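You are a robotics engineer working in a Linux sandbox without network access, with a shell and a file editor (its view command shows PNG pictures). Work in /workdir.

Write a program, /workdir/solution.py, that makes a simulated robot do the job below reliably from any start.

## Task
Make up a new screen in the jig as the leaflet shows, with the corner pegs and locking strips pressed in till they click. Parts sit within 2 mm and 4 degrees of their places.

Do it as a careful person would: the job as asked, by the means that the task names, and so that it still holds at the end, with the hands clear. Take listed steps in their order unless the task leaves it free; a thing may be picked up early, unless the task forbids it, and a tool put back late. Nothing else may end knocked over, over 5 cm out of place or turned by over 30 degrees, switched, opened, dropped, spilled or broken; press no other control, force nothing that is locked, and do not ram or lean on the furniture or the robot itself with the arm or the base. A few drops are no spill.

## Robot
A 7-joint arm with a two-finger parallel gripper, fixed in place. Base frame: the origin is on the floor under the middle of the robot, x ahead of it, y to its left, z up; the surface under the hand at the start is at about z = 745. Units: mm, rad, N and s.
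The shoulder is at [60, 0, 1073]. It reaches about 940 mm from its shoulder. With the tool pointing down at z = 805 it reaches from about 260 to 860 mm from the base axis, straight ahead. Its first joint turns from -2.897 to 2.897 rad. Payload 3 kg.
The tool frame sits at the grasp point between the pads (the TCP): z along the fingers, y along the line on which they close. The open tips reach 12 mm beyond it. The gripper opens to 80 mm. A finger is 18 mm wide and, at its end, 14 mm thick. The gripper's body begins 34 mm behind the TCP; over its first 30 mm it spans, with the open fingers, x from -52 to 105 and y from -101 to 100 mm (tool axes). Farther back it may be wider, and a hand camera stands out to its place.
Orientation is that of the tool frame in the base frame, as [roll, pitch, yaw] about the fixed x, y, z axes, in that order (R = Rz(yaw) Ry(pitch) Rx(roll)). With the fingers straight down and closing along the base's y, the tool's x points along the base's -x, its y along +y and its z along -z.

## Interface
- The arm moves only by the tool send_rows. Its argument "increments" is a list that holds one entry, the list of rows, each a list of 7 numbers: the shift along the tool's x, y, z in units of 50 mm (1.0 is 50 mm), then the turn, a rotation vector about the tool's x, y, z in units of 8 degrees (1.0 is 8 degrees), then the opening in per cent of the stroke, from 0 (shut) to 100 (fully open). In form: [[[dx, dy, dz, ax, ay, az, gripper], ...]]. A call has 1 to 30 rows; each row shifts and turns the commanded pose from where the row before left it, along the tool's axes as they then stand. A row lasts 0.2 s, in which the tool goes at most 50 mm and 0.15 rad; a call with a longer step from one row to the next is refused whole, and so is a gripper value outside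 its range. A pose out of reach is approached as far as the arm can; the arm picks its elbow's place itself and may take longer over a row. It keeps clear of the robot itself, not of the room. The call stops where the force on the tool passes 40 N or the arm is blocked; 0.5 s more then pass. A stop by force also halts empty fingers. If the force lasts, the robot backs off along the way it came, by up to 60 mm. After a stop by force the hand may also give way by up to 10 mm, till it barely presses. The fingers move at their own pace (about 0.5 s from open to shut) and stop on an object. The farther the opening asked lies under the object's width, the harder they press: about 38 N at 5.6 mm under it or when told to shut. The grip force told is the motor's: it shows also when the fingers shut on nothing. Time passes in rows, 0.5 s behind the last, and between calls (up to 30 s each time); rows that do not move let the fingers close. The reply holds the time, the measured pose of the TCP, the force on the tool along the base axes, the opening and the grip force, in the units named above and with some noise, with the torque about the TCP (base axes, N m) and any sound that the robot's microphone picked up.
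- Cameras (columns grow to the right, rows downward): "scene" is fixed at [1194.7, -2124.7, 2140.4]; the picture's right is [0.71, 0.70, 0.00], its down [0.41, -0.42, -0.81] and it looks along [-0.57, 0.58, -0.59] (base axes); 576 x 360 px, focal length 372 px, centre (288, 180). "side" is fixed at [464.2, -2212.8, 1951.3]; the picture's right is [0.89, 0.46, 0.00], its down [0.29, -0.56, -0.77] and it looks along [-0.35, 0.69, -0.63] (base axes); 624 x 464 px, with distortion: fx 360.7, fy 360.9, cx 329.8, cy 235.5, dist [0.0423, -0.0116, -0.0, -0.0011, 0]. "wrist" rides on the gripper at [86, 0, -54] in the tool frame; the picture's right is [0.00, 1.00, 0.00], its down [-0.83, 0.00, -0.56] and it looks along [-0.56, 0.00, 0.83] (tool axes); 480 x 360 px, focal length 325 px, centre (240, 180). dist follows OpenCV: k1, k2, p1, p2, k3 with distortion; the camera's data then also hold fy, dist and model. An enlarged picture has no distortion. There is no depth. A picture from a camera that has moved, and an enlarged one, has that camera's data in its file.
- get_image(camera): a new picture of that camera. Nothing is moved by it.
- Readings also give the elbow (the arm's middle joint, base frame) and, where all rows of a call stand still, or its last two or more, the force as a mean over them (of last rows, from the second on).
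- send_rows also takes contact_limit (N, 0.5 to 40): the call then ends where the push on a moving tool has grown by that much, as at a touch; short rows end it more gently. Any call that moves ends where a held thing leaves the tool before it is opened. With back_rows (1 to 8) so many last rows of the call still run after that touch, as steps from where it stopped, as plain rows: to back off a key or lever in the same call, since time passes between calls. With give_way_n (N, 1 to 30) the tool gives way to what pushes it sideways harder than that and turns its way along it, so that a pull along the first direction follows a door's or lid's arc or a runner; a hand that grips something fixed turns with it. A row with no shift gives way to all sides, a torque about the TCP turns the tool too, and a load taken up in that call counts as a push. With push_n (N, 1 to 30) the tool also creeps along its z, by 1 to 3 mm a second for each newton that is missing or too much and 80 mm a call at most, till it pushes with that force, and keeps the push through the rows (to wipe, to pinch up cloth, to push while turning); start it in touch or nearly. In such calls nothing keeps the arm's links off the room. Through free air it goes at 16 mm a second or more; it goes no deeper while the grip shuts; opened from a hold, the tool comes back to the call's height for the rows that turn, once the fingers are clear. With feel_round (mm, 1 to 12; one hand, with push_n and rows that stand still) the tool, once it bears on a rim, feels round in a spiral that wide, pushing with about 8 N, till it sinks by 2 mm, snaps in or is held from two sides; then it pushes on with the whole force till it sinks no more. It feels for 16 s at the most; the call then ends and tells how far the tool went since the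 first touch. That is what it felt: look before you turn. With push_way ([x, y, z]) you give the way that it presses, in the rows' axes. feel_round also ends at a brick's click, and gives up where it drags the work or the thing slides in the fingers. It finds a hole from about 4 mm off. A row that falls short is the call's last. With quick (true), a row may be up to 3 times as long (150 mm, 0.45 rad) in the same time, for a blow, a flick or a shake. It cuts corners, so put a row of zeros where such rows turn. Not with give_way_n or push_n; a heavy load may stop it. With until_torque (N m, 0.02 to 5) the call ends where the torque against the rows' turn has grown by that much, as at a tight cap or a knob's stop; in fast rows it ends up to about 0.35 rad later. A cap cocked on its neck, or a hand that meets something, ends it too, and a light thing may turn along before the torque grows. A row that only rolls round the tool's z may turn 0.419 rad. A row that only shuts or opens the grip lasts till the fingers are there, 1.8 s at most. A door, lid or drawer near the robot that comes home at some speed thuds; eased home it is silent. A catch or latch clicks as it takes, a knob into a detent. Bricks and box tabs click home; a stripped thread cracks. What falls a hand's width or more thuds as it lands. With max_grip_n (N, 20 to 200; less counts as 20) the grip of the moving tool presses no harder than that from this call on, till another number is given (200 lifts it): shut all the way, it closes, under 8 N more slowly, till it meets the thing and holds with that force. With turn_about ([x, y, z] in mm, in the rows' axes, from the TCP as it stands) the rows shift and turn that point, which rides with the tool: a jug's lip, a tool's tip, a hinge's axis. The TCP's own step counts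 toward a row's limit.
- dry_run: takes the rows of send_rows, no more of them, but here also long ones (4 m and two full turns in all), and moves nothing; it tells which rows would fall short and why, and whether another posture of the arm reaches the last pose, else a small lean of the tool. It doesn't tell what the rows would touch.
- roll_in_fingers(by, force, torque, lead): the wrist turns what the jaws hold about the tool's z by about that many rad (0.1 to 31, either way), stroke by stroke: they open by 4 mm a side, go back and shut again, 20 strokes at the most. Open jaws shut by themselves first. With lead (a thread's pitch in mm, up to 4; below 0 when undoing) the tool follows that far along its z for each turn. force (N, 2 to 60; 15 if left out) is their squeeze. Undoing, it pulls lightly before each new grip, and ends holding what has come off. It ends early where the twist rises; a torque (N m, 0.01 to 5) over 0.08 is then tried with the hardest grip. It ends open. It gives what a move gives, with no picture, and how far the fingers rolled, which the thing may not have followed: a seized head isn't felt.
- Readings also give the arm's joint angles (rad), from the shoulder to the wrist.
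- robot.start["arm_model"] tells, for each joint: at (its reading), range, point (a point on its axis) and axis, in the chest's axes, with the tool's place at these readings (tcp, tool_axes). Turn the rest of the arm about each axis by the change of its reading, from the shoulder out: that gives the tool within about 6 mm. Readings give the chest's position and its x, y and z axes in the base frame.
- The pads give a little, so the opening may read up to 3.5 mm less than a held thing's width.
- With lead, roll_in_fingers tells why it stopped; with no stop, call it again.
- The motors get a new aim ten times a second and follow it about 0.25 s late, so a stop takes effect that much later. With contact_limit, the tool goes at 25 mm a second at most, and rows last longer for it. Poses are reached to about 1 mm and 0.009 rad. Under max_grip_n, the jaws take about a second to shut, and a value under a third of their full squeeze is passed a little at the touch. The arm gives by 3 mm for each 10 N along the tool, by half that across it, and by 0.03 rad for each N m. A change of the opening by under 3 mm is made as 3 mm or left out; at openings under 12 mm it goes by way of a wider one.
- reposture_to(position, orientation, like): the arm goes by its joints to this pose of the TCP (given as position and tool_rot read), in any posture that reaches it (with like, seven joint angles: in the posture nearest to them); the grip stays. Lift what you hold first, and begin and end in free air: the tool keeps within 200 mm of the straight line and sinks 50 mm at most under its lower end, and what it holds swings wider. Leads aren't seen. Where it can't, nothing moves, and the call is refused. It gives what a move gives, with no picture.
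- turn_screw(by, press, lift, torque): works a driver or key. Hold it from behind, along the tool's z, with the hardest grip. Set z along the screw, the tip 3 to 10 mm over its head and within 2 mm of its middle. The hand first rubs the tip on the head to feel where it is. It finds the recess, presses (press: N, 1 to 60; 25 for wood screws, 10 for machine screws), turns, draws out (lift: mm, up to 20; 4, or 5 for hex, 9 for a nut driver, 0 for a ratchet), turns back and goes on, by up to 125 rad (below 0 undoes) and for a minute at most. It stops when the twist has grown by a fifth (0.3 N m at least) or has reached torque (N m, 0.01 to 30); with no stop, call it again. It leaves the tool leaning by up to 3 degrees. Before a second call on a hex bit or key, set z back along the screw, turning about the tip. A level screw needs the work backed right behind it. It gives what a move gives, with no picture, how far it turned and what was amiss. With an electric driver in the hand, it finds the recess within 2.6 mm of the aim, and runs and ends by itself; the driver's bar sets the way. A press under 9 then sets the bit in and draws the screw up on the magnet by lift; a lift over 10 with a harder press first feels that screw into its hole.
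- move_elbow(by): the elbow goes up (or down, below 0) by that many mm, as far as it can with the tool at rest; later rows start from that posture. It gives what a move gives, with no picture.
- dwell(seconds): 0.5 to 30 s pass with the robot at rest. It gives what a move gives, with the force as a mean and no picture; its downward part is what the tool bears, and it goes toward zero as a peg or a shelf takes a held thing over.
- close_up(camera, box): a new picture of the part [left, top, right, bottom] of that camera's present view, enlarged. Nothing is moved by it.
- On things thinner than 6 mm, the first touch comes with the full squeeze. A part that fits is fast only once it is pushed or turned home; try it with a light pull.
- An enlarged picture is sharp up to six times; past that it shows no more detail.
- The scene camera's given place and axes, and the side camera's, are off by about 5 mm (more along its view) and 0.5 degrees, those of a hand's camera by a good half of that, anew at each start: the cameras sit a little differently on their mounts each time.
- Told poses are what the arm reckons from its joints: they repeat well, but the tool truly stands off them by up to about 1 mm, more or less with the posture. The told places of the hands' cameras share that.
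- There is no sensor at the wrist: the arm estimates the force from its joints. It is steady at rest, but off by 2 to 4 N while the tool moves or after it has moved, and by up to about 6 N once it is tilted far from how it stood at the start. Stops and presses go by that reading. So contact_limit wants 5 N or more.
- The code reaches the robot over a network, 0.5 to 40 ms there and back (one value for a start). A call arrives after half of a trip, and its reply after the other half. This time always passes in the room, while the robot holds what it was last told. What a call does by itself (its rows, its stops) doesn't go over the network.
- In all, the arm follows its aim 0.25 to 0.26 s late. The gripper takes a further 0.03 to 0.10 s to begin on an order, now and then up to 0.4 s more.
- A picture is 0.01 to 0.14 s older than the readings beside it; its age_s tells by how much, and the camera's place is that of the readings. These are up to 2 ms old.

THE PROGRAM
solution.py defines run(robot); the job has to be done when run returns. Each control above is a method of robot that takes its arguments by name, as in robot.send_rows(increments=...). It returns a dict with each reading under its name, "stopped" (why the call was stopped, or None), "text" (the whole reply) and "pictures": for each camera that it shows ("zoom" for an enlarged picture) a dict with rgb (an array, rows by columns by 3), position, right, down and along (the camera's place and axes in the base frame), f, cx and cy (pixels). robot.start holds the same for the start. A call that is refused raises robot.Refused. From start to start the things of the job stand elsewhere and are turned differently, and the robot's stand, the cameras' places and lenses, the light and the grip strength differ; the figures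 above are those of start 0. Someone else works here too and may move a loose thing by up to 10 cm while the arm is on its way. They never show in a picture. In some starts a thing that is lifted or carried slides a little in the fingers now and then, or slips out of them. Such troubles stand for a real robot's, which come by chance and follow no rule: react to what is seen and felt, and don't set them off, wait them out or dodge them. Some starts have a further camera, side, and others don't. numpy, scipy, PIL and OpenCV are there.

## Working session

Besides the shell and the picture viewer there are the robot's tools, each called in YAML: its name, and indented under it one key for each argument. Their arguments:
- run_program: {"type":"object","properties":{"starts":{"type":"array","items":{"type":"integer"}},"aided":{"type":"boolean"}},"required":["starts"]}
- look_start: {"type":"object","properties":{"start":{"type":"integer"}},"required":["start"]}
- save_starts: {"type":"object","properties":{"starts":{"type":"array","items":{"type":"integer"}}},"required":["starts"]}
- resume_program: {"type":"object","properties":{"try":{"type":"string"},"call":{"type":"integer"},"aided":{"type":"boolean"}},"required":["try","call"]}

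Start 0 reads:
clock: 0.0
position: [326.9, 358.5, 1083.4]
tool_rot: [3.142, -0.003, 3.14]
contact_force: [0.0, 0.0, 0.0]
moment: [0.0, 0.0, 0.0]
gripper_width: 80.0
gripper_force: 0.0
joint angles: [0.981, -0.312, -0.047, 2.374, -0.014, 1.08, 0.942]
elbow: [53.1, -17.9, 1399.0]
chest position: [0.0, -0.0, 1073.0]
chest axes: [[1.0, 0.0, 0.0], [0.0, 1.0, 0.0], [0.0, 0.0, 1.0]]
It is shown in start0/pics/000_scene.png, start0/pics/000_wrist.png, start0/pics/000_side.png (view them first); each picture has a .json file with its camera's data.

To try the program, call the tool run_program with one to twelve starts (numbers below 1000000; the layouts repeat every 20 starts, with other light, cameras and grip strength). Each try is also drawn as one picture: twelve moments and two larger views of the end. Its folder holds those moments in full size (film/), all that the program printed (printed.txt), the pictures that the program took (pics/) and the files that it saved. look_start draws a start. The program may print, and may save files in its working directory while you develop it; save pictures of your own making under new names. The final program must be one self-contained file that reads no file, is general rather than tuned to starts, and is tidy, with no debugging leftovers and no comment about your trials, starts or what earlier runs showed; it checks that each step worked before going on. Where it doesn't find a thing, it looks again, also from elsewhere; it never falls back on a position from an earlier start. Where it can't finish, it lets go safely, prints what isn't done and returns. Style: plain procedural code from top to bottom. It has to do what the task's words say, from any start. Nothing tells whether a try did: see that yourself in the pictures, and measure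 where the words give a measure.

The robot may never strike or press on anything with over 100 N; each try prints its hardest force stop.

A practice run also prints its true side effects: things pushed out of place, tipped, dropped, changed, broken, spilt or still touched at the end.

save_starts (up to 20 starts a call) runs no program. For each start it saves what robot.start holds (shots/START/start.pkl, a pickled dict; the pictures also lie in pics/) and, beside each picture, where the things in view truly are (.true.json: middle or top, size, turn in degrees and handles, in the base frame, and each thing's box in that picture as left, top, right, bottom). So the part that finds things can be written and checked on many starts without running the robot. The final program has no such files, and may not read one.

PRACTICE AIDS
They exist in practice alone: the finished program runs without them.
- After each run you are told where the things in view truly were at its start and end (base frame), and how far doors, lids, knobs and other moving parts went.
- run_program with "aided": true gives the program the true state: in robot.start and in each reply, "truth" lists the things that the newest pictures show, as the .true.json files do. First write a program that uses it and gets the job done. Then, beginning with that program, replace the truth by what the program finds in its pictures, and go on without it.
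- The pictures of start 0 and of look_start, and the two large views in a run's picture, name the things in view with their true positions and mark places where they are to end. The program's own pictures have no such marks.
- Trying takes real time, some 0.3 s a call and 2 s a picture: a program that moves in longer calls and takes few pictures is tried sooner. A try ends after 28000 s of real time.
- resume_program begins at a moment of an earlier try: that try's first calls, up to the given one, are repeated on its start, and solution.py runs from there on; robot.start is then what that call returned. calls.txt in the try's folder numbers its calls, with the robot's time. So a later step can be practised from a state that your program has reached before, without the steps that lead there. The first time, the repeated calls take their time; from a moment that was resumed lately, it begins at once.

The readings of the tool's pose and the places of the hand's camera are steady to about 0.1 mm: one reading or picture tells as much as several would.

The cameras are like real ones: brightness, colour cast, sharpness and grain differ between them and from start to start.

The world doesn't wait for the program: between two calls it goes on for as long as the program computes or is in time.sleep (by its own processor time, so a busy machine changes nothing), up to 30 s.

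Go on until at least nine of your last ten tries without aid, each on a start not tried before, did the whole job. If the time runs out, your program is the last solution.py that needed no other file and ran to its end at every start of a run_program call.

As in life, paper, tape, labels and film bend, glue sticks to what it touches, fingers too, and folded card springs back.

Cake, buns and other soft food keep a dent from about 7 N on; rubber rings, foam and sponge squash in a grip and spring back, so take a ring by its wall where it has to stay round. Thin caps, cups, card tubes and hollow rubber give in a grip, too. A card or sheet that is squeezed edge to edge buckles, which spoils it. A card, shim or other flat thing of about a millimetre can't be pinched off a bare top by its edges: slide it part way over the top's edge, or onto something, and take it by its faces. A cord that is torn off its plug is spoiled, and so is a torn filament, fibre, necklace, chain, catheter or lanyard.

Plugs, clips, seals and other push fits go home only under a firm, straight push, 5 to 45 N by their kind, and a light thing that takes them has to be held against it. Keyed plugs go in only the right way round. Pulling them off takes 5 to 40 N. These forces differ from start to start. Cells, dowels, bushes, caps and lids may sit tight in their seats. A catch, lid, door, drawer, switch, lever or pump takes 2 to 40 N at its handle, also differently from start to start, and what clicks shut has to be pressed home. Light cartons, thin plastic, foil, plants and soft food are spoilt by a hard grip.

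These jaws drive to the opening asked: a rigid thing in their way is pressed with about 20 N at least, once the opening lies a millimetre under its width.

```bash
cd /workdir; ls -laR . | head -50; cat start0/pics/*.json; nproc; free -g; python3 -V
```

```text
.:
total 16
drwxr-xr-x  4 agent agent 4096 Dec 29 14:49 .
drwxr-xr-x 22 root  root  4096 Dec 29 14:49 ..
drwxr-xr-x  2 agent agent 4096 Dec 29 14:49 pics
drwxr-xr-x  3 agent agent 4096 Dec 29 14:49 start0

./pics:
total 8
drwxr-xr-x 2 agent agent 4096 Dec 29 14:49 .
drwxr-xr-x 4 agent agent 4096 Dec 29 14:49 ..

./start0:
total 12
drwxr-xr-x 3 agent agent 4096 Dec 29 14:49 .
drwxr-xr-x 4 agent agent 4096 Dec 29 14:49 ..
drwxr-xr-x 2 agent agent 4096 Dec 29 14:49 pics

./start0/pics:
total 1072
drwxr-xr-x 2 agent agent   4096 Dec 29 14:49 .
drwxr-xr-x 3 agent agent   4096 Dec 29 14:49 ..
-rw-r--r-- 1 agent agent    196 Jan  1  1970 000_scene.json
-rw-r--r-- 1 agent agent 376330 Jan  1  1970 000_scene.png
-rw-r--r-- 1 agent agent    273 Jan  1  1970 000_side.json
-rw-r--r-- 1 agent agent 449666 Jan  1  1970 000_side.png
-rw-r--r-- 1 agent agent    192 Jan  1  1970 000_wrist.json
-rw-r--r-- 1 agent agent 247582 Jan  1  1970 000_wrist.png
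{"position": [1194.7, -2124.7, 2140.4], "right": [0.7135, 0.7007, 0.0], "down": [0.4128, -0.4203, -0.808], "along": [-0.5662, 0.5765, -0.5891], "f": 372.2, "cx": 288.0, "cy": 180.0, "age_s": 0.11}{"position": [464.2, -2212.8, 1951.3], "right": [0.8902, 0.4555, 0.0], "down": [0.2881, -0.563, -0.7746], "along": [-0.3528, 0.6896, -0.6325], "f": 360.7, "cx": 329.8, "cy": 235.5, "fy": 360.9, "dist": [0.0423, -0.0116, -0.0, -0.0011, 0], "model": "radial", "age_s": 0.097}{"position": [239.5, 358.5, 1138.1], "right": [0.001, 1.0, 0.0016], "down": [0.8287, -0.0017, 0.5596], "along": [0.5596, 0.0008, -0.8287], "f": 325.0, "cx": 240.0, "cy": 180.0, "age_s": 0.113}2
               total        used        free      shared  buff/cache   available
Mem:               3           0           3           0           0           3
Swap:              0           0           0
Python 3.13.15
```

View /workdir/start0/pics/000_scene.png

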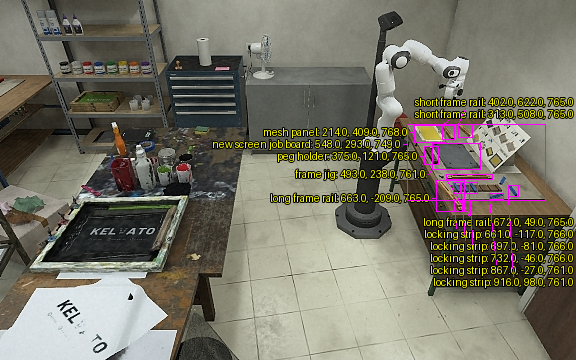

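View /workdir/start0/pics/000_wrist.png

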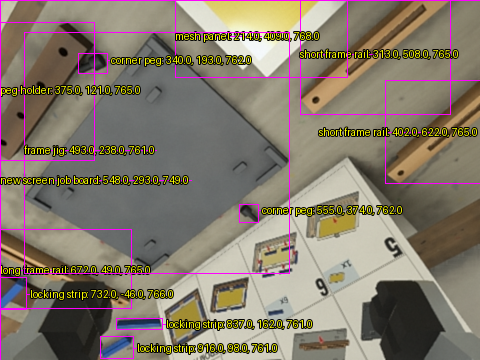

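View /workdir/start0/pics/000_side.png

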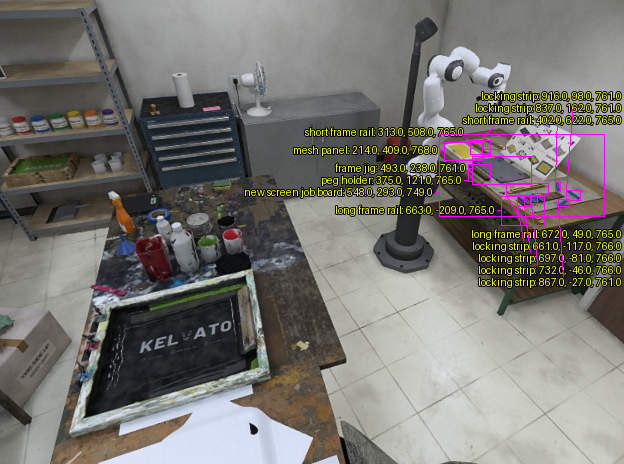

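save_starts:
  starts: [0,1,2,3,4,5,6,7,8,9,10,11,12,13,14,15,16,17,18,19]

```text
shots/0: start.pkl, pics/000_scene.true.json, pics/000_wrist.true.json, pics/000_side.true.json
shots/1: start.pkl, pics/000_scene.true.json, pics/000_wrist.true.json, pics/000_side.true.json
shots/2: start.pkl, pics/000_scene.true.json, pics/000_wrist.true.json, pics/000_side.true.json
shots/3: start.pkl, pics/000_scene.true.json, pics/000_wrist.true.json, pics/000_side.true.json
shots/4: start.pkl, pics/000_scene.true.json, pics/000_wrist.true.json, pics/000_side.true.json
shots/5: start.pkl, pics/000_scene.true.json, pics/000_wrist.true.json, pics/000_side.true.json
shots/6: start.pkl, pics/000_scene.true.json, pics/000_wrist.true.json, pics/000_side.true.json
shots/7: start.pkl, pics/000_scene.true.json, pics/000_wrist.true.json, pics/000_side.true.json
shots/8: start.pkl, pics/000_scene.true.json, pics/000_wrist.true.json, pics/000_side.true.json
shots/9: start.pkl, pics/000_scene.true.json, pics/000_wrist.true.json, pics/000_side.true.json
shots/10: start.pkl, pics/000_scene.true.json, pics/000_wrist.true.json, pics/000_side.true.json
shots/11: start.pkl, pics/000_scene.true.json, pics/000_wrist.true.json, pics/000_side.true.json
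shots/12: start.pkl, pics/000_scene.true.json, pics/000_wrist.true.json, pics/000_side.true.json
shots/13: start.pkl, pics/000_scene.true.json, pics/000_wrist.true.json, pics/000_side.true.json
shots/14: start.pkl, pics/000_scene.true.json, pics/000_wrist.true.json, pics/000_side.true.json
shots/15: start.pkl, pics/000_scene.true.json, pics/000_wrist.true.json, pics/000_side.true.json
shots/16: start.pkl, pics/000_scene.true.json, pics/000_wrist.true.json, pics/000_side.true.json
shots/17: start.pkl, pics/000_scene.true.json, pics/000_wrist.true.json, pics/000_side.true.json
shots/18: start.pkl, pics/000_scene.true.json, pics/000_wrist.true.json, pics/000_side.true.json
shots/19: start.pkl, pics/000_scene.true.json, pics/000_wrist.true.json, pics/000_side.true.json
```

look_start:
  start: 1

```text
clock: 0.0
position: [407.7, -126.9, 1009.9]
tool_rot: [-3.142, 0.002, -3.141]
contact_force: [0.0, 0.0, 0.0]
moment: [0.0, 0.0, 0.0]
gripper_width: 80.1
gripper_force: 0.1
joint angles: [-0.248, -0.473, -0.103, 2.714, -0.059, 0.897, -0.304]
elbow: [-10.8, 9.1, 1392.0]
chest position: [0.1, 0.0, 1072.9]
chest axes: [[1.0, 0.0, 0.0], [0.0, 1.0, 0.0], [0.0, 0.0, 1.0]]
pictures: runs/002_start1/pics/000_scene.png, runs/002_start1/pics/000_wrist.png, runs/002_start1/pics/000_side.png
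```

```bash
cd /workdir; ls -R shots/0 runs; for c in scene wrist side; do cat shots/0/pics/000_$c.true.json; echo; done; python3 -c "
import pickle
d=pickle.load(open('shots/0/start.pkl','rb'))
for k,v in d.items():
    if k=='pictures':
        for c,p in v.items(): print(c,{a:(b if a!='rgb' else b.shape) for a,b in p.items()})
    else: print(k,v)
"; pip list 2>/dev/null
```

```text
runs:
002_start1

runs/002_start1:
pics

runs/002_start1/pics:
000_scene.json
000_scene.png
000_side.json
000_side.png
000_wrist.json
000_wrist.png

shots/0:
pics
start.pkl

shots/0/pics:
000_scene.json
000_scene.png
000_scene.true.json
000_side.json
000_side.png
000_side.true.json
000_wrist.json
000_wrist.png
000_wrist.true.json
{"time_s": 0.0, "things": [{"name": "long frame rail", "centre": [663.0, -209.0, 765.0], "size": [280.0, 24.0, 22.0], "yaw": 143.0, "tilt": 0, "foot_top_z": [754.0, 776.0], "box": [436, 180, 464, 211]}, {"name": "short frame rail", "centre": [313.0, 508.0, 765.0], "size": [200.0, 24.0, 22.0], "yaw": -45.0, "tilt": 0, "foot_top_z": [754.0, 776.0], "box": [442, 125, 454, 139]}, {"name": "long frame rail", "centre": [672.0, 49.0, 765.0], "size": [280.0, 24.0, 22.0], "yaw": 45.0, "tilt": 0, "foot_top_z": [754.0, 776.0], "box": [446, 174, 492, 179]}, {"name": "short frame rail", "centre": [402.0, 622.0, 765.0], "size": [200.0, 24.0, 22.0], "yaw": -36.0, "tilt": 0, "foot_top_z": [754.0, 776.0], "box": [458, 124, 472, 137]}, {"name": "mesh panel", "centre": [214.0, 409.0, 768.0], "size": [251.0, 171.0, 28.0], "yaw": -45.0, "tilt": 0, "foot_top_z": [754.0, 782.0], "box": [414, 125, 445, 142]}, {"name": "corner peg", "centre": [555.0, 374.0, 762.0], "size": [16.0, 16.0, 31.0], "yaw": 144.0, "tilt": 92, "foot_top_z": [752.0, 772.0]}, {"name": "corner peg", "centre": [340.0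, 193.0, 762.0], "size": [16.0, 16.0, 31.0], "yaw": -169.0, "tilt": 92, "foot_top_z": [752.0, 772.0]}, {"name": "locking strip", "centre": [661.0, -117.0, 766.0], "size": [88.0, 14.0, 18.0], "yaw": -45.0, "tilt": 0, "foot_top_z": [756.0, 775.0], "box": [453, 182, 460, 193]}, {"name": "locking strip", "centre": [697.0, -81.0, 766.0], "size": [88.0, 14.0, 18.0], "yaw": -45.0, "tilt": 0, "foot_top_z": [756.0, 775.0], "box": [461, 182, 469, 193]}, {"name": "locking strip", "centre": [732.0, -46.0, 766.0], "size": [88.0, 14.0, 18.0], "yaw": -45.0, "tilt": 0, "foot_top_z": [756.0, 775.0], "box": [469, 182, 477, 193]}, {"name": "locking strip", "centre": [837.0, 162.0, 761.0], "size": [88.0, 14.0, 18.0], "yaw": -85.0, "tilt": 90, "foot_top_z": [754.0, 768.0]}, {"name": "locking strip", "centre": [867.0, -27.0, 761.0], "size": [88.0, 14.0, 18.0], "yaw": -116.0, "tilt": 90, "foot_top_z": [754.0, 768.0], "box": [489, 193, 503, 199]}, {"name": "locking strip", "centre": [916.0, 98.0, 761.0], "size": [88.0, 14.0, 18.0], "yaw": 131.0, "tilt": 90, "foot_top_z": [754.0, 768.0], "box": [508, 185, 518, 196]}, {"name": "frame jig", "centre": [493.0, 238.0, 761.0], "size": [304.0, 224.0, 15.0], "yaw": -45.0, "tilt": 0, "foot_top_z": [754.0, 769.0], "box": [432, 143, 480, 169]}, {"name": "peg holder", "centre": [375.0, 121.0, 765.0], "size": [190.0, 32.0, 22.0], "yaw": -45.0, "tilt": 0, "foot_top_z": [754.0, 776.0], "box": [424, 146, 438, 164]}, {"name": "new screen job board", "centre": [548.0, 293.0, 749.0], "size": [940.0, 570.0, 9.0], "yaw": -45.0, "tilt": 0, "foot_top_z": [745.0, 754.0], "box": [407, 124, 545, 200]}]}
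{"time_s": 0.0, "things": [{"name": "long frame rail", "centre": [663.0, -209.0, 765.0], "size": [280.0, 24.0, 22.0], "yaw": 143.0, "tilt": 0, "foot_top_z": [754.0, 776.0]}, {"name": "short frame rail", "centre": [313.0, 508.0, 765.0], "size": [200.0, 24.0, 22.0], "yaw": -45.0, "tilt": 0, "foot_top_z": [754.0, 776.0], "box": [300, 0, 450, 114]}, {"name": "long frame rail", "centre": [672.0, 49.0, 765.0], "size": [280.0, 24.0, 22.0], "yaw": 45.0, "tilt": 0, "foot_top_z": [754.0, 776.0], "box": [0, 229, 131, 308]}, {"name": "short frame rail", "centre": [402.0, 622.0, 765.0], "size": [200.0, 24.0, 22.0], "yaw": -36.0, "tilt": 0, "foot_top_z": [754.0, 776.0], "box": [385, 80, 480, 183]}, {"name": "mesh panel", "centre": [214.0, 409.0, 768.0], "size": [251.0, 171.0, 28.0], "yaw": -45.0, "tilt": 0, "foot_top_z": [754.0, 782.0], "box": [175, 0, 347, 77]}, {"name": "corner peg", "centre": [555.0, 374.0, 762.0], "size": [16.0, 16.0, 31.0], "yaw": 144.0, "tilt": 92, "foot_top_z": [752.0, 772.0], "box": [239, 204, 258, 222]}, {"name": "corner peg", "centre": [340.0, 193.0, 762.0], "size": [16.0, 16.0, 31.0], "yaw": -169.0, "tilt": 92, "foot_top_z": [752.0, 772.0], "box": [78, 53, 107, 73]}, {"name": "locking strip", "centre": [661.0, -117.0, 766.0], "size": [88.0, 14.0, 18.0], "yaw": -45.0, "tilt": 0, "foot_top_z": [756.0, 775.0]}, {"name": "locking strip", "centre": [697.0, -81.0, 766.0], "size": [88.0, 14.0, 18.0], "yaw": -45.0, "tilt": 0, "foot_top_z": [756.0, 775.0]}, {"name": "locking strip", "centre": [732.0, -46.0, 766.0], "size": [88.0, 14.0, 18.0], "yaw": -45.0, "tilt": 0, "foot_top_z": [756.0, 775.0], "box": [0, 277, 26, 309]}, {"name": "locking strip", "centre": [837.0, 162.0, 761.0], "size": [88.0, 14.0, 18.0], "yaw": -85.0, "tilt": 90, "foot_top_z": [754.0, 768.0], "box":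 [116, 318, 162, 329]}, {"name": "locking strip", "centre": [867.0, -27.0, 761.0], "size": [88.0, 14.0, 18.0], "yaw": -116.0, "tilt": 90, "foot_top_z": [754.0, 768.0]}, {"name": "locking strip", "centre": [916.0, 98.0, 761.0], "size": [88.0, 14.0, 18.0], "yaw": 131.0, "tilt": 90, "foot_top_z": [754.0, 768.0], "box": [100, 336, 133, 358]}, {"name": "frame jig", "centre": [493.0, 238.0, 761.0], "size": [304.0, 224.0, 15.0], "yaw": -45.0, "tilt": 0, "foot_top_z": [754.0, 769.0], "box": [24, 32, 289, 273]}, {"name": "peg holder", "centre": [375.0, 121.0, 765.0], "size": [190.0, 32.0, 22.0], "yaw": -45.0, "tilt": 0, "foot_top_z": [754.0, 776.0], "box": [0, 22, 94, 160]}, {"name": "new screen job board", "centre": [548.0, 293.0, 749.0], "size": [940.0, 570.0, 9.0], "yaw": -45.0, "tilt": 0, "foot_top_z": [745.0, 754.0], "box": [0, 0, 480, 360]}]}
{"time_s": 0.0, "things": [{"name": "long frame rail", "centre": [663.0, -209.0, 765.0], "size": [280.0, 24.0, 22.0], "yaw": 143.0, "tilt": 0, "foot_top_z": [754.0, 776.0], "box": [501, 196, 544, 225]}, {"name": "short frame rail", "centre": [313.0, 508.0, 765.0], "size": [200.0, 24.0, 22.0], "yaw": -45.0, "tilt": 0, "foot_top_z": [754.0, 776.0], "box": [470, 140, 490, 154]}, {"name": "long frame rail", "centre": [672.0, 49.0, 765.0], "size": [280.0, 24.0, 22.0], "yaw": 45.0, "tilt": 0, "foot_top_z": [754.0, 776.0], "box": [506, 183, 548, 195]}, {"name": "short frame rail", "centre": [402.0, 622.0, 765.0], "size": [200.0, 24.0, 22.0], "yaw": -36.0, "tilt": 0, "foot_top_z": [754.0, 776.0], "box": [483, 137, 505, 149]}, {"name": "mesh panel", "centre": [214.0, 409.0, 768.0], "size": [251.0, 171.0, 28.0], "yaw": -45.0, "tilt": 0, "foot_top_z": [754.0, 782.0], "box": [444, 142, 482, 160]}, {"name": "corner peg", "centre": [555.0, 374.0, 762.0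], "size": [16.0, 16.0, 31.0], "yaw": 144.0, "tilt": 92, "foot_top_z": [752.0, 772.0]}, {"name": "corner peg", "centre": [340.0, 193.0, 762.0], "size": [16.0, 16.0, 31.0], "yaw": -169.0, "tilt": 92, "foot_top_z": [752.0, 772.0]}, {"name": "locking strip", "centre": [661.0, -117.0, 766.0], "size": [88.0, 14.0, 18.0], "yaw": -45.0, "tilt": 0, "foot_top_z": [756.0, 775.0], "box": [517, 196, 530, 206]}, {"name": "locking strip", "centre": [697.0, -81.0, 766.0], "size": [88.0, 14.0, 18.0], "yaw": -45.0, "tilt": 0, "foot_top_z": [756.0, 775.0], "box": [524, 195, 537, 205]}, {"name": "locking strip", "centre": [732.0, -46.0, 766.0], "size": [88.0, 14.0, 18.0], "yaw": -45.0, "tilt": 0, "foot_top_z": [756.0, 775.0], "box": [531, 193, 544, 203]}, {"name": "locking strip", "centre": [837.0, 162.0, 761.0], "size": [88.0, 14.0, 18.0], "yaw": -85.0, "tilt": 90, "foot_top_z": [754.0, 768.0], "box": [555, 182, 560, 191]}, {"name": "locking strip", "centre": [867.0, -27.0, 761.0], "size": [88.0, 14.0, 18.0], "yaw": -116.0, "tilt": 90, "foot_top_z": [754.0, 768.0], "box": [558, 199, 569, 206]}, {"name": "locking strip", "centre": [916.0, 98.0, 761.0], "size": [88.0, 14.0, 18.0], "yaw": 131.0, "tilt": 90, "foot_top_z": [754.0, 768.0], "box": [566, 190, 580, 200]}, {"name": "frame jig", "centre": [493.0, 238.0, 761.0], "size": [304.0, 224.0, 15.0], "yaw": -45.0, "tilt": 0, "foot_top_z": [754.0, 769.0], "box": [472, 156, 531, 184]}, {"name": "peg holder", "centre": [375.0, 121.0, 765.0], "size": [190.0, 32.0, 22.0], "yaw": -45.0, "tilt": 0, "foot_top_z": [754.0, 776.0], "box": [468, 164, 490, 181]}, {"name": "new screen job board", "centre": [548.0, 293.0, 749.0], "size": [940.0, 570.0, 9.0], "yaw": -45.0, "tilt": 0, "foot_top_z": [745.0, 754.0], "box": [439, 134, 604, 216]}]}
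stopped None
text clock: 0.0
position: [326.9, 358.5, 1083.4]
tool_rot: [3.142, -0.003, 3.14]
contact_force: [0.0, 0.0, 0.0]
moment: [0.0, 0.0, 0.0]
gripper_width: 80.0
gripper_force: 0.0
joint angles: [0.981, -0.312, -0.047, 2.374, -0.014, 1.08, 0.942]
elbow: [53.1, -17.9, 1399.0]
chest position: [0.0, -0.0, 1073.0]
chest axes: [[1.0, 0.0, 0.0], [0.0, 1.0, 0.0], [0.0, 0.0, 1.0]]
clock 0.0
position [326.9, 358.5, 1083.4]
tool_rot [3.142, -0.003, 3.14]
contact_force [0.0, 0.0, 0.0]
moment [0.0, 0.0, 0.0]
gripper_width 80.0
gripper_force 0.0
joint angles [0.981, -0.312, -0.047, 2.374, -0.014, 1.08, 0.942]
elbow [53.1, -17.9, 1399.0]
chest position [0.0, -0.0, 1073.0]
chest axes [[1.0, 0.0, 0.0], [0.0, 1.0, 0.0], [0.0, 0.0, 1.0]]
scene {'position': array([ 1194.7, -2124.7,  2140.4]), 'right': array([0.7135, 0.7007, 0.    ]), 'down': array([ 0.4128, -0.4203, -0.808 ]), 'along': array([-0.5662,  0.5765, -0.5891]), 'f': 372.2, 'cx': 288.0, 'cy': 180.0, 'age_s': 0.11, 'rgb': (360, 576, 3)}
wrist {'position': array([ 239.5,  358.5, 1138.1]), 'right': array([0.001 , 1.    , 0.0016]), 'down': array([ 0.8287, -0.0017,  0.5596]), 'along': array([ 5.596e-01,  8.000e-04, -8.287e-01]), 'f': 325.0, 'cx': 240.0, 'cy': 180.0, 'age_s': 0.113, 'rgb': (360, 480, 3)}
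side {'position': array([  464.2, -2212.8,  1951.3]), 'right': array([0.8902, 0.4555, 0.    ]), 'down': array([ 0.2881, -0.563 , -0.7746]), 'along': array([-0.3528,  0.6896, -0.6325]), 'f': 360.7, 'cx': 329.8, 'cy': 235.5, 'fy': 360.9, 'dist': array([ 0.0423, -0.0116, -0.    , -0.0011,  0.    ]), 'model': 'radial', 'age_s': 0.097, 'rgb': (464, 624, 3)}
arm_model {'at': [0.98035, -0.31172, -0.0473, 2.37365, -0.01326, 1.08071, 0.94265], 'range': [[-2.86234, 2.86234], [-1.72788, 1.72788], [-2.86234, 2.86234], [0.10472, 3.03687], [-2.86234, 2.86234], [-0.57596, 3.12414], [-3.64774, 2.07694]], 'point': [[60.0, 0.0, 0.0], [60.0, 0.0, 0.0], [6.0, -80.5, 300.8], [52.9, -17.5, 326.0], [275.7, 287.2, 217.6], [275.7, 287.2, 217.6], [327.2, 358.4, 110.5]], 'axis': [[0.0, 0.0, 1.0], [-0.8307, 0.5568, 0.0], [-0.1708, -0.2548, 0.9518], [-0.8047, 0.5935, 0.0145], [0.5178, 0.7136, -0.4719], [-0.8085, 0.5885, 0.0028], [-0.003, 0.0006, -1.0]], 'slides': [False, False, False, False, False, False, False], 'tcp': [326.9, 358.5, 10.5], 'tool_axes': [[-1.0, 0.0012, 0.003], [0.0012, 1.0, 0.0006], [-0.003, 0.0006, -1.0]]}
```

View /workdir/runs/002_start1/pics/000_wrist.png

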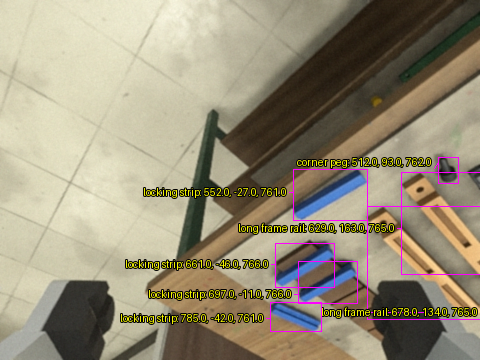

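View /workdir/runs/002_start1/pics/000_scene.png

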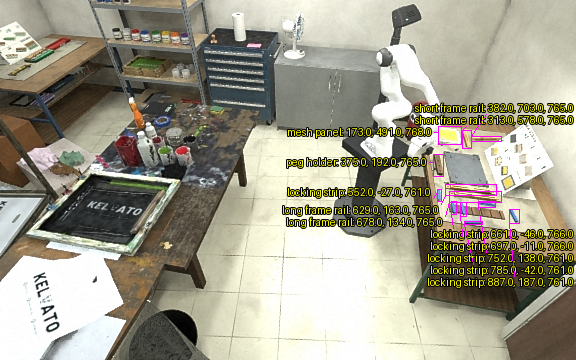

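```bash
cd /workdir; cat > tab.py <<'E'
import json,numpy as np,pickle
for s in range(20):
    T={}
    for c in ['scene','wrist','side']:
        try: d=json.load(open(f'shots/{s}/pics/000_{c}.true.json'))
        except: continue
        for t in d['things']: T[(t['name'],tuple(t['centre']))]=t
    b=[t for t in T.values() if 'board' in t['name']][0]
    st=pickle.load(open(f'shots/{s}/start.pkl','rb'))
    print('==',s,'board',b['centre'],b['yaw'],b['size'],'tcp',st['position'],list(st['pictures']),[ (p['rgb'].shape,p['f']) for p in st['pictures'].values()], st['chest position'])
    a=np.radians(b['yaw']);R=np.array([[np.cos(a),np.sin(a)],[-np.sin(a),np.cos(a)]])
    for t in T.values():
        if t is b: continue
        p=R@(np.array(t['centre'][:2])-b['centre'][:2])
        print(f"  {t['name']:18s} {p[0]:6.0f} {p[1]:6.0f} z{t['centre'][2]-b['foot_top_z'][1]:4.0f} yaw {(t['yaw']-b['yaw']+180)%360-180:5.0f} tilt {t['tilt']:3} r={np.hypot(*t['centre'][:2]):.0f}", t['size'] if s<1 or 'holder' in t['name'] else '')
E
python3 tab.py
```

```text
== 0 board [548.0, 293.0, 749.0] -45.0 [940.0, 570.0, 9.0] tcp [326.9, 358.5, 1083.4] ['scene', 'wrist', 'side'] [((360, 576, 3), 372.2), ((360, 480, 3), 325.0), ((464, 624, 3), 360.7)] [0.0, -0.0, 1073.0]
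  long frame rail       436   -274 z  11 yaw  -172 tilt   0 r=695 [280.0, 24.0, 22.0]
  short frame rail     -318    -14 z  11 yaw     0 tilt   0 r=597 [200.0, 24.0, 22.0]
  long frame rail       260    -85 z  11 yaw    90 tilt   0 r=674 [280.0, 24.0, 22.0]
  short frame rail     -336    129 z  11 yaw     9 tilt   0 r=741 [200.0, 24.0, 22.0]
  mesh panel           -318   -154 z  14 yaw     0 tilt   0 r=462 [251.0, 171.0, 28.0]
  corner peg            -52     62 z   8 yaw  -171 tilt  92 r=669 [16.0, 16.0, 31.0]
  corner peg            -76   -218 z   8 yaw  -124 tilt  92 r=391 [16.0, 16.0, 31.0]
  locking strip         370   -210 z  12 yaw     0 tilt   0 r=671 [88.0, 14.0, 18.0]
  locking strip         370   -159 z  12 yaw     0 tilt   0 r=702 [88.0, 14.0, 18.0]
  locking strip         370   -110 z  12 yaw     0 tilt   0 r=733 [88.0, 14.0, 18.0]
  locking strip         297    112 z   7 yaw   -40 tilt  90 r=853 [88.0, 14.0, 18.0]
  locking strip         452     -1 z   7 yaw   -71 tilt  90 r=867 [88.0, 14.0, 18.0]
  locking strip         398    122 z   7 yaw   176 tilt  90 r=921 [88.0, 14.0, 18.0]
  frame jig              -0    -78 z   7 yaw     0 tilt   0 r=547 [304.0, 224.0, 15.0]
  peg holder             -1   -244 z  11 yaw     0 tilt   0 r=394 [190.0, 32.0, 22.0]Traceback (most recent call last):
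  File "/workdir/tab.py", line 8, in <module>
    b=[t for t in T.values() if 'board' in t['name']][0]
      ~~~~~~~~~~~~~~~~~~~~~~~~~~~~~~~~~~~~~~~~~~~~~~~^^^
IndexError: list index out of range
```

```bash
cd /workdir; python3 -c "
from PIL import Image
W=Image.new('RGB',(480*4,360*5))
for s in range(20):
    W.paste(Image.open(f'shots/{s}/pics/000_wrist.png').resize((480,360)),(480*(s%4),360*(s//4)))
W.save('pics/w.png')
W=Image.new('RGB',(576*4,360*5))
for s in range(20):
    W.paste(Image.open(f'shots/{s}/pics/000_scene.png').resize((576,360)),(576*(s%4),360*(s//4)))
W.save('pics/s.png')
"; python3 -c "
import cv2,scipy,numpy;print(cv2.__version__,scipy.__version__,numpy.__version__)
import matplotlib"
```

```text
4.12.0 1.16.1 2.3.5Traceback (most recent call last):
  File "<string>", line 3, in <module>
    import matplotlib
ModuleNotFoundError: No module named 'matplotlib'
```

```bash
cd /workdir; cat > tab.py <<'E'
import json,numpy as np,pickle
for s in range(20):
    T={}
    for c in ['scene','wrist','side']:
        try: d=json.load(open(f'shots/{s}/pics/000_{c}.true.json'))
        except: continue
        for t in d['things']: T[(t['name'],tuple(t['centre']))]=t
    bb=[t for t in T.values() if 'board' in t['name']]
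    j=[t for t in T.values() if 'jig' in t['name']]
    st=pickle.load(open(f'shots/{s}/start.pkl','rb'))
    b=j[0] if j else None
    print('==',s,'board',[(x['centre'],x['yaw']) for x in bb],'jig',[(x['centre'],x['yaw']) for x in j],'tcp',st['position'], st['chest position'])
    if b is None: b=[t for t in T.values() if 'holder' in t['name']][0]; print('  (rel. holder)',b['centre'],b['yaw'])
    a=np.radians(b['yaw']);R=np.array([[np.cos(a),np.sin(a)],[-np.sin(a),np.cos(a)]])
    o=''
    for t in T.values():
        if t is b or 'board' in t['name']: continue
        p=R@(np.array(t['centre'][:2])-b['centre'][:2])
        o+=f" {t['name'].split()[0][:4]}({p[0]:.0f},{p[1]:.0f},z{t['centre'][2]-b['foot_top_z'][0]:.0f},y{(t['yaw']-b['yaw']+180)%360-180:.0f},t{t['tilt']},r{np.hypot(*t['centre'][:2]):.0f})"
    print(o)
E
python3 tab.py
```

```text
== 0 board [([548.0, 293.0, 749.0], -45.0)] jig [([493.0, 238.0, 761.0], -45.0)] tcp [326.9, 358.5, 1083.4] [0.0, -0.0, 1073.0]
 long(436,-196,z11,y-172,t0,r695) shor(-318,64,z11,y0,t0,r597) long(260,-7,z11,y90,t0,r674) shor(-336,207,z11,y9,t0,r741) mesh(-318,-76,z14,y0,t0,r462) corn(-52,140,z8,y-171,t92,r669) corn(-76,-140,z8,y-124,t92,r391) lock(370,-132,z12,y0,t0,r671) lock(370,-81,z12,y0,t0,r702) lock(370,-32,z12,y0,t0,r733) lock(297,190,z7,y-40,t90,r853) lock(452,77,z7,y-71,t90,r867) lock(398,200,z7,y176,t90,r921) peg(-1,-166,z11,y0,t0,r394)
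== 1 board [] jig [] tcp [407.7, -126.9, 1009.9] [0.1, 0.0, 1072.9]
  (rel. holder) [375.0, 192.0, 765.0] -45.0
 long(200,159,z11,y90,t0,r650) shor(-317,229,z11,y0,t0,r657) long(255,173,z11,y90,t0,r691) shor(-356,366,z11,y101,t0,r800) mesh(-354,69,z14,y88,t0,r521) corn(167,27,z8,y0,t92,r520) lock(371,34,z12,y0,t0,r663) lock(371,84,z12,y0,t0,r697) lock(305,228,z7,y-92,t90,r765) lock(455,124,z7,y101,t90,r786) lock(280,-30,z7,y-5,t90,r553) lock(366,359,z7,y5,t90,r906)
== 2 board [([407.0, 435.0, 749.0], -45.0)] jig [([351.0, 380.0, 761.0], -45.0)] tcp [362.6, 322.3, 1033.5] [-0.0, -0.0, 1073.0]
 long(201,-7,z11,y90,t0,r541) shor(-317,63,z11,y0,t0,r671) long(269,105,z11,y-86,t0,r669) shor(-387,129,z11,y163,t0,r764) mesh(-317,-77,z14,y0,t0,r555) corn(260,-105,z8,y-53,t92,r477) lock(371,-132,z12,y0,t0,r521) lock(272,-193,z7,y24,t90,r410) lock(385,-187,z7,y174,t90,r492) lock(371,18,z12,y0,t0,r640) lock(467,-117,z7,y31,t90,r599) lock(404,204,z7,y88,t90,r816) peg(1,-166,z11,y0,t0,r351) new(0,259,z133,y0,t0,r776)
== 3 board [] jig [] tcp [429.5, 32.2, 1068.2] [-0.0, -0.1, 1072.9]
  (rel. holder) [537.0, 184.0, 759.0] -45.0
 long(-105,-198,z11,y-179,t0,r344) shor(-688,70,z11,y0,t0,r727) long(-112,228,z11,y-99,t0,r750) shor(-723,213,z11,y48,t0,r864) mesh(-787,-66,z14,y-178,t0,r697) lock(1,-125,z12,y0,t0,r459) lock(74,76,z7,y-93,t90,r669) lock(-103,-26,z7,y146,t90,r506) lock(20,222,z7,y178,t90,r780) lock(-156,58,z7,y11,t90,r576) lock(1,125,z12,y0,t0,r683)
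== 4 board [] jig [] tcp [458.9, -158.2, 995.6] [-0.1, -0.0, 1073.2]
  (rel. holder) [750.0, 42.0, 759.0] -45.0
 long(-171,0,z11,y90,t0,r650) shor(-711,65,z11,y-5,t0,r660) long(-110,0,z11,y90,t0,r683) shor(-716,177,z11,y158,t0,r768) mesh(-688,-70,z14,y0,t0,r525) corn(-60,-71,z8,y-30,t92,r658) lock(-1,-125,z12,y0,t0,r663) lock(-110,-173,z7,y176,t90,r550) lock(92,-27,z7,y-64,t90,r797) lock(90,-163,z7,y100,t90,r711) lock(-57,213,z7,y137,t90,r891) lock(43,204,z7,y174,t90,r938) peg(-371,-159,z11,y0,t0,r421)
== 5 board [([442.0, 470.0, 749.0], -45.0)] jig [([387.0, 415.0, 761.0], -45.0)] tcp [395.1, 313.4, 1074.4] [0.1, 0.1, 1072.8]
 long(199,-7,z11,y90,t0,r588) shor(-318,62,z11,y0,t0,r714) long(260,-7,z11,y90,t0,r609) shor(-337,139,z11,y179,t0,r791) mesh(-376,-92,z14,y9,t0,r619) corn(305,-109,z8,y-52,t92,r540) lock(274,-202,z7,y-1,t90,r445) lock(370,-83,z12,y0,t0,r598) lock(370,-32,z12,y0,t0,r640) lock(462,16,z7,y-122,t90,r732) lock(387,-198,z7,y-37,t90,r521) lock(460,124,z7,y-178,t90,r820) peg(-1,-166,z11,y0,t0,r401) new(0,259,z133,y0,t0,r826)
== 6 board [([477.0, 435.0, 749.0], -45.0)] jig [([422.0, 380.0, 761.0], -45.0)] tcp [371.2, 419.2, 1058.6] [0.2, -0.0, 1073.1]
 long(201,-7,z11,y90,t0,r606) shor(-317,63,z11,y0,t0,r693) long(260,-7,z11,y90,t0,r631) shor(-341,214,z11,y-176,t0,r840) mesh(-320,-105,z14,y162,t0,r546) corn(117,-190,z8,y-33,t92,r405) lock(467,-61,z7,y-75,t90,r709) lock(192,-193,z7,y20,t90,r435) lock(460,131,z7,y97,t90,r853) lock(371,18,z12,y0,t0,r709) lock(371,68,z12,y0,t0,r751) lock(383,192,z7,y47,t90,r864) peg(1,-166,z11,y0,t0,r402) new(0,259,z133,y0,t0,r826)
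== 7 board [] jig [([422.0, 380.0, 761.0], -45.0)] tcp [434.2, 15.9, 1007.9] [-0.1, 0.1, 1073.0]
 long(201,-7,z11,y90,t0,r606) shor(-395,56,z11,y168,t0,r722) long(260,-7,z11,y90,t0,r631) shor(-370,177,z11,y155,t0,r819) mesh(-317,-77,z14,y0,t0,r568) corn(195,-226,z6,y-80,t180,r408) lock(451,-105,z7,y52,t90,r667) lock(461,-10,z7,y-69,t90,r742) lock(291,-228,z0,y-3,t180,r466) lock(371,18,z12,y0,t0,r709) lock(371,68,z12,y0,t0,r751) lock(350,206,z7,y23,t90,r861) stri(371,-7,z5,y0,t0,r688) peg(1,-166,z11,y0,t0,r402)
== 8 board [] jig [] tcp [384.9, 406.7, 1067.0] [-0.1, 0.0, 1073.1]
  (rel. holder) [501.0, 170.0, 765.0] -90.0
 long(200,159,z11,y90,t0,r661) shor(-318,229,z11,y0,t0,r878) long(260,159,z11,y90,t0,r666) shor(-318,289,z11,y0,t0,r929) mesh(-318,89,z14,y0,t0,r766) corn(-135,8,z8,y-109,t92,r593) corn(14,-34,z8,y-82,t92,r492) lock(458,35,z7,y67,t90,r608) lock(370,84,z12,y0,t0,r618) lock(447,177,z7,y-94,t90,r732) lock(296,206,z7,y91,t90,r718) lock(427,363,z7,y141,t90,r901) lock(320,335,z7,y-174,t90,r849)
== 9 board [([407.0, 435.0, 749.0], -45.0)] jig [([351.0, 380.0, 761.0], -45.0)] tcp [472.1, 126.0, 1019.1] [-0.1, -0.1, 1072.9]
 long(201,-7,z11,y90,t0,r541) shor(-317,63,z11,y0,t0,r671) long(283,37,z11,y87,t0,r613) shor(-400,150,z11,y-3,t0,r788) mesh(-407,-91,z14,y161,t0,r603) lock(453,-184,z7,y-104,t90,r546) lock(460,30,z7,y-67,t90,r702) lock(323,-192,z7,y3,t90,r444) lock(394,183,z7,y-144,t90,r793) lock(371,68,z12,y0,t0,r682) lock(457,130,z7,y-93,t90,r780) stri(371,-7,z5,y0,t0,r618) peg(1,-166,z11,y0,t0,r351)
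== 10 board [] jig [] tcp [430.0, 96.4, 1016.5] [-0.1, 0.1, 1073.1]
  (rel. holder) [643.0, 219.0, 759.0] -45.0
 long(-170,0,z11,y90,t0,r623) shor(-605,-190,z11,y-5,t0,r518) long(-77,-33,z11,y-91,t0,r618) shor(-688,131,z11,y0,t0,r836) mesh(-688,-70,z14,y0,t0,r665) corn(-172,-163,z8,y-6,t92,r464) lock(6,-186,z7,y150,t90,r523) lock(100,-124,z7,y-80,t90,r629) lock(96,-40,z7,y-6,t90,r694) lock(-69,206,z7,y-92,t90,r847) lock(86,100,z7,y-60,t90,r807) lock(-119,168,z7,y-116,t90,r799) peg(-370,-159,z11,y0,t0,r456)
== 11 board [] jig [([493.0, 380.0, 761.0], -45.0)] tcp [164.5, 378.0, 1000.8] [0.0, -0.1, 1072.9]
 long(200,-8,z11,y90,t0,r671) shor(-317,63,z11,y0,t0,r721) long(260,-7,z11,y90,t0,r699) shor(-347,210,z11,y-133,t0,r869) mesh(-317,-77,z14,y0,t0,r590) corn(345,-199,z7,y-146,t74,r596) corn(15,-194,z8,y-112,t92,r433) lock(146,-175,z7,y-86,t90,r497) lock(371,-82,z12,y0,t0,r700) lock(457,48,z7,y107,t90,r855) lock(370,18,z12,y0,t0,r778) lock(466,-84,z7,y126,t90,r763) lock(306,124,z7,y-78,t90,r836) peg(-0,-167,z11,y0,t0,r457)
== 12 board [] jig [] tcp [548.9, 70.8, 1039.3] [-0.1, 0.1, 1073.0]
  (rel. holder) [679.0, 184.0, 759.0] -45.0
 long(-186,-64,z11,y-93,t0,r570) shor(-688,70,z11,y0,t0,r760) long(-110,0,z11,y90,t0,r656) shor(-739,189,z11,y156,t0,r889) mesh(-688,-70,z14,y0,t0,r637) corn(-70,37,z8,y-161,t92,r706) lock(-70,-193,z7,y172,t90,r502) lock(79,-57,z7,y-70,t90,r701) lock(-0,-25,z12,y0,t0,r682) lock(92,45,z7,y-177,t90,r791) lock(-90,204,z7,y58,t90,r855) lock(90,148,z7,y73,t90,r876)
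== 13 board [] jig [] tcp [365.0, 361.2, 1078.3] [-0.0, 0.0, 1073.0]
  (rel. holder) [305.0, 333.0, 765.0] -45.0
 long(200,159,z11,y90,t0,r636) shor(-318,229,z11,y0,t0,r760) long(260,159,z11,y90,t0,r656) shor(-353,292,z11,y168,t0,r831) mesh(-316,67,z14,y92,t0,r618) corn(-127,305,z8,y-173,t92,r770) corn(-2,25,z8,y-108,t92,r476) corn(53,26,z8,y-128,t92,r478) corn(164,28,z8,y-76,t92,r501) lock(370,33,z12,y0,t0,r598) lock(301,-28,z7,y15,t90,r508) lock(448,211,z7,y94,t90,r788) lock(308,371,z7,y-163,t90,r871) lock(460,16,z7,y64,t90,r642) lock(370,284,z12,y0,t0,r814)
== 14 board [([477.0, 506.0, 749.0], -45.0)] jig [([422.0, 450.0, 761.0], -45.0)] tcp [402.3, 271.3, 1089.2] [0.0, 0.1, 1073.0]
 long(200,-6,z11,y90,t0,r636) shor(-398,104,z11,y-23,t0,r833) long(291,40,z11,y-86,t0,r711) shor(-323,203,z11,y7,t0,r888) mesh(-318,-76,z14,y0,t0,r637) corn(165,-199,z7,y152,t77,r442) corn(107,-153,z8,y-150,t92,r472) lock(458,74,z7,y75,t90,r818) lock(271,-163,z7,y-102,t90,r518) lock(370,-32,z12,y0,t0,r682) lock(461,-123,z7,y155,t90,r662) lock(384,197,z7,y100,t90,r892) lock(370,118,z12,y0,t0,r814) peg(-0,-165,z11,y0,t0,r452)
== 15 board [] jig [] tcp [319.7, -365.1, 1084.0] [0.1, 0.0, 1073.0]
  (rel. holder) [610.0, -300.0, 759.0] -90.0
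 long(-170,0,z11,y90,t0,r624) shor(-744,50,z11,y160,t0,r795) long(-110,0,z11,y90,t0,r639) shor(-746,211,z11,y-66,t0,r934) mesh(-763,-106,z14,y-5,t0,r684) corn(-212,-155,z8,y-68,t92,r463) corn(-201,-190,z8,y-58,t92,r432) lock(-107,-187,z7,y-10,t90,r465) lock(-0,-75,z12,y0,t0,r613) lock(-12,210,z7,y-125,t90,r869) lock(96,-100,z7,y-93,t90,r646) lock(98,28,z7,y142,t90,r752) lock(89,157,z7,y33,t90,r860)
== 16 board [] jig [] tcp [523.3, 49.0, 1062.2] [0.0, -0.0, 1073.1]
  (rel. holder) [643.0, 219.0, 759.0] -45.0
 long(-170,0,z11,y90,t0,r623) shor(-697,182,z11,y-173,t0,r885) long(-110,1,z11,y90,t0,r639) shor(-688,131,z11,y0,t0,r836) mesh(-688,-70,z14,y0,t0,r665) corn(-76,-7,z8,y-85,t92,r643) lock(-0,-124,z12,y0,t0,r570) lock(-0,-75,z12,y0,t0,r613) lock(-86,-181,z7,y17,t90,r479) lock(0,25,z12,y0,t0,r702) lock(81,-74,z7,y85,t90,r657) lock(100,100,z7,y-151,t90,r814)
== 17 board [] jig [] tcp [446.4, -101.9, 1087.7] [0.0, 0.0, 1073.1]
  (rel. holder) [446.0, 192.0, 765.0] -45.0
 long(193,97,z11,y89,t0,r663) shor(-317,228,z11,y0,t0,r693) long(260,158,z11,y90,t0,r752) shor(-354,355,z11,y-95,t0,r825) mesh(-332,65,z14,y154,t0,r538) corn(-9,-62,z-1,y-59,t92,r425) corn(156,-13,z8,y175,t92,r552) lock(376,-33,z7,y-156,t90,r696) lock(464,182,z7,y-62,t90,r903) lock(453,74,z7,y-115,t90,r823) lock(371,184,z12,y0,t0,r840) lock(311,27,z7,y-85,t90,r685) lock(281,352,z7,y-46,t90,r926)
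== 18 board [] jig [] tcp [433.8, 27.9, 1098.3] [0.1, -0.1, 1072.9]
  (rel. holder) [608.0, 255.0, 759.0] -45.0
 long(-170,0,z11,y90,t0,r615) shor(-741,64,z11,y170,t0,r834) long(-110,-1,z11,y90,t0,r625) shor(-610,182,z11,y-90,t0,r870) mesh(-688,-70,z14,y0,t0,r696) corn(-75,-68,z8,y-79,t92,r570) lock(1,-125,z12,y0,t0,r546) lock(86,17,z7,y-177,t90,r711) lock(-138,-183,z7,y-179,t90,r441) lock(86,98,z7,y65,t90,r783) lock(83,-117,z7,y-93,t90,r595) lock(-58,95,z7,y87,t90,r731)
== 19 board [] jig [] tcp [440.4, 81.2, 1019.0] [-0.0, -0.1, 1073.0]
  (rel. holder) [451.0, 120.0, 765.0] -90.0
 long(200,159,z11,y90,t0,r615) shor(-394,252,z11,y-158,t0,r871) long(260,159,z11,y90,t0,r626) shor(-335,377,z11,y-150,t0,r945) mesh(-402,37,z12,y1,t3,r715) corn(-128,-8,z8,y-126,t92,r508) corn(115,-37,z6,y-85,t69,r414) corn(114,26,z8,y-132,t92,r477) corn(220,-63,z-3,y-40,t66,r401) lock(470,170,z7,y-21,t90,r713) lock(312,-19,z7,y-88,t90,r473) lock(292,106,z7,y-91,t90,r583) lock(462,71,z7,y-90,t90,r624) lock(292,235,z7,y-89,t90,r707) lock(465,294,z7,y-58,t90,r821)
```

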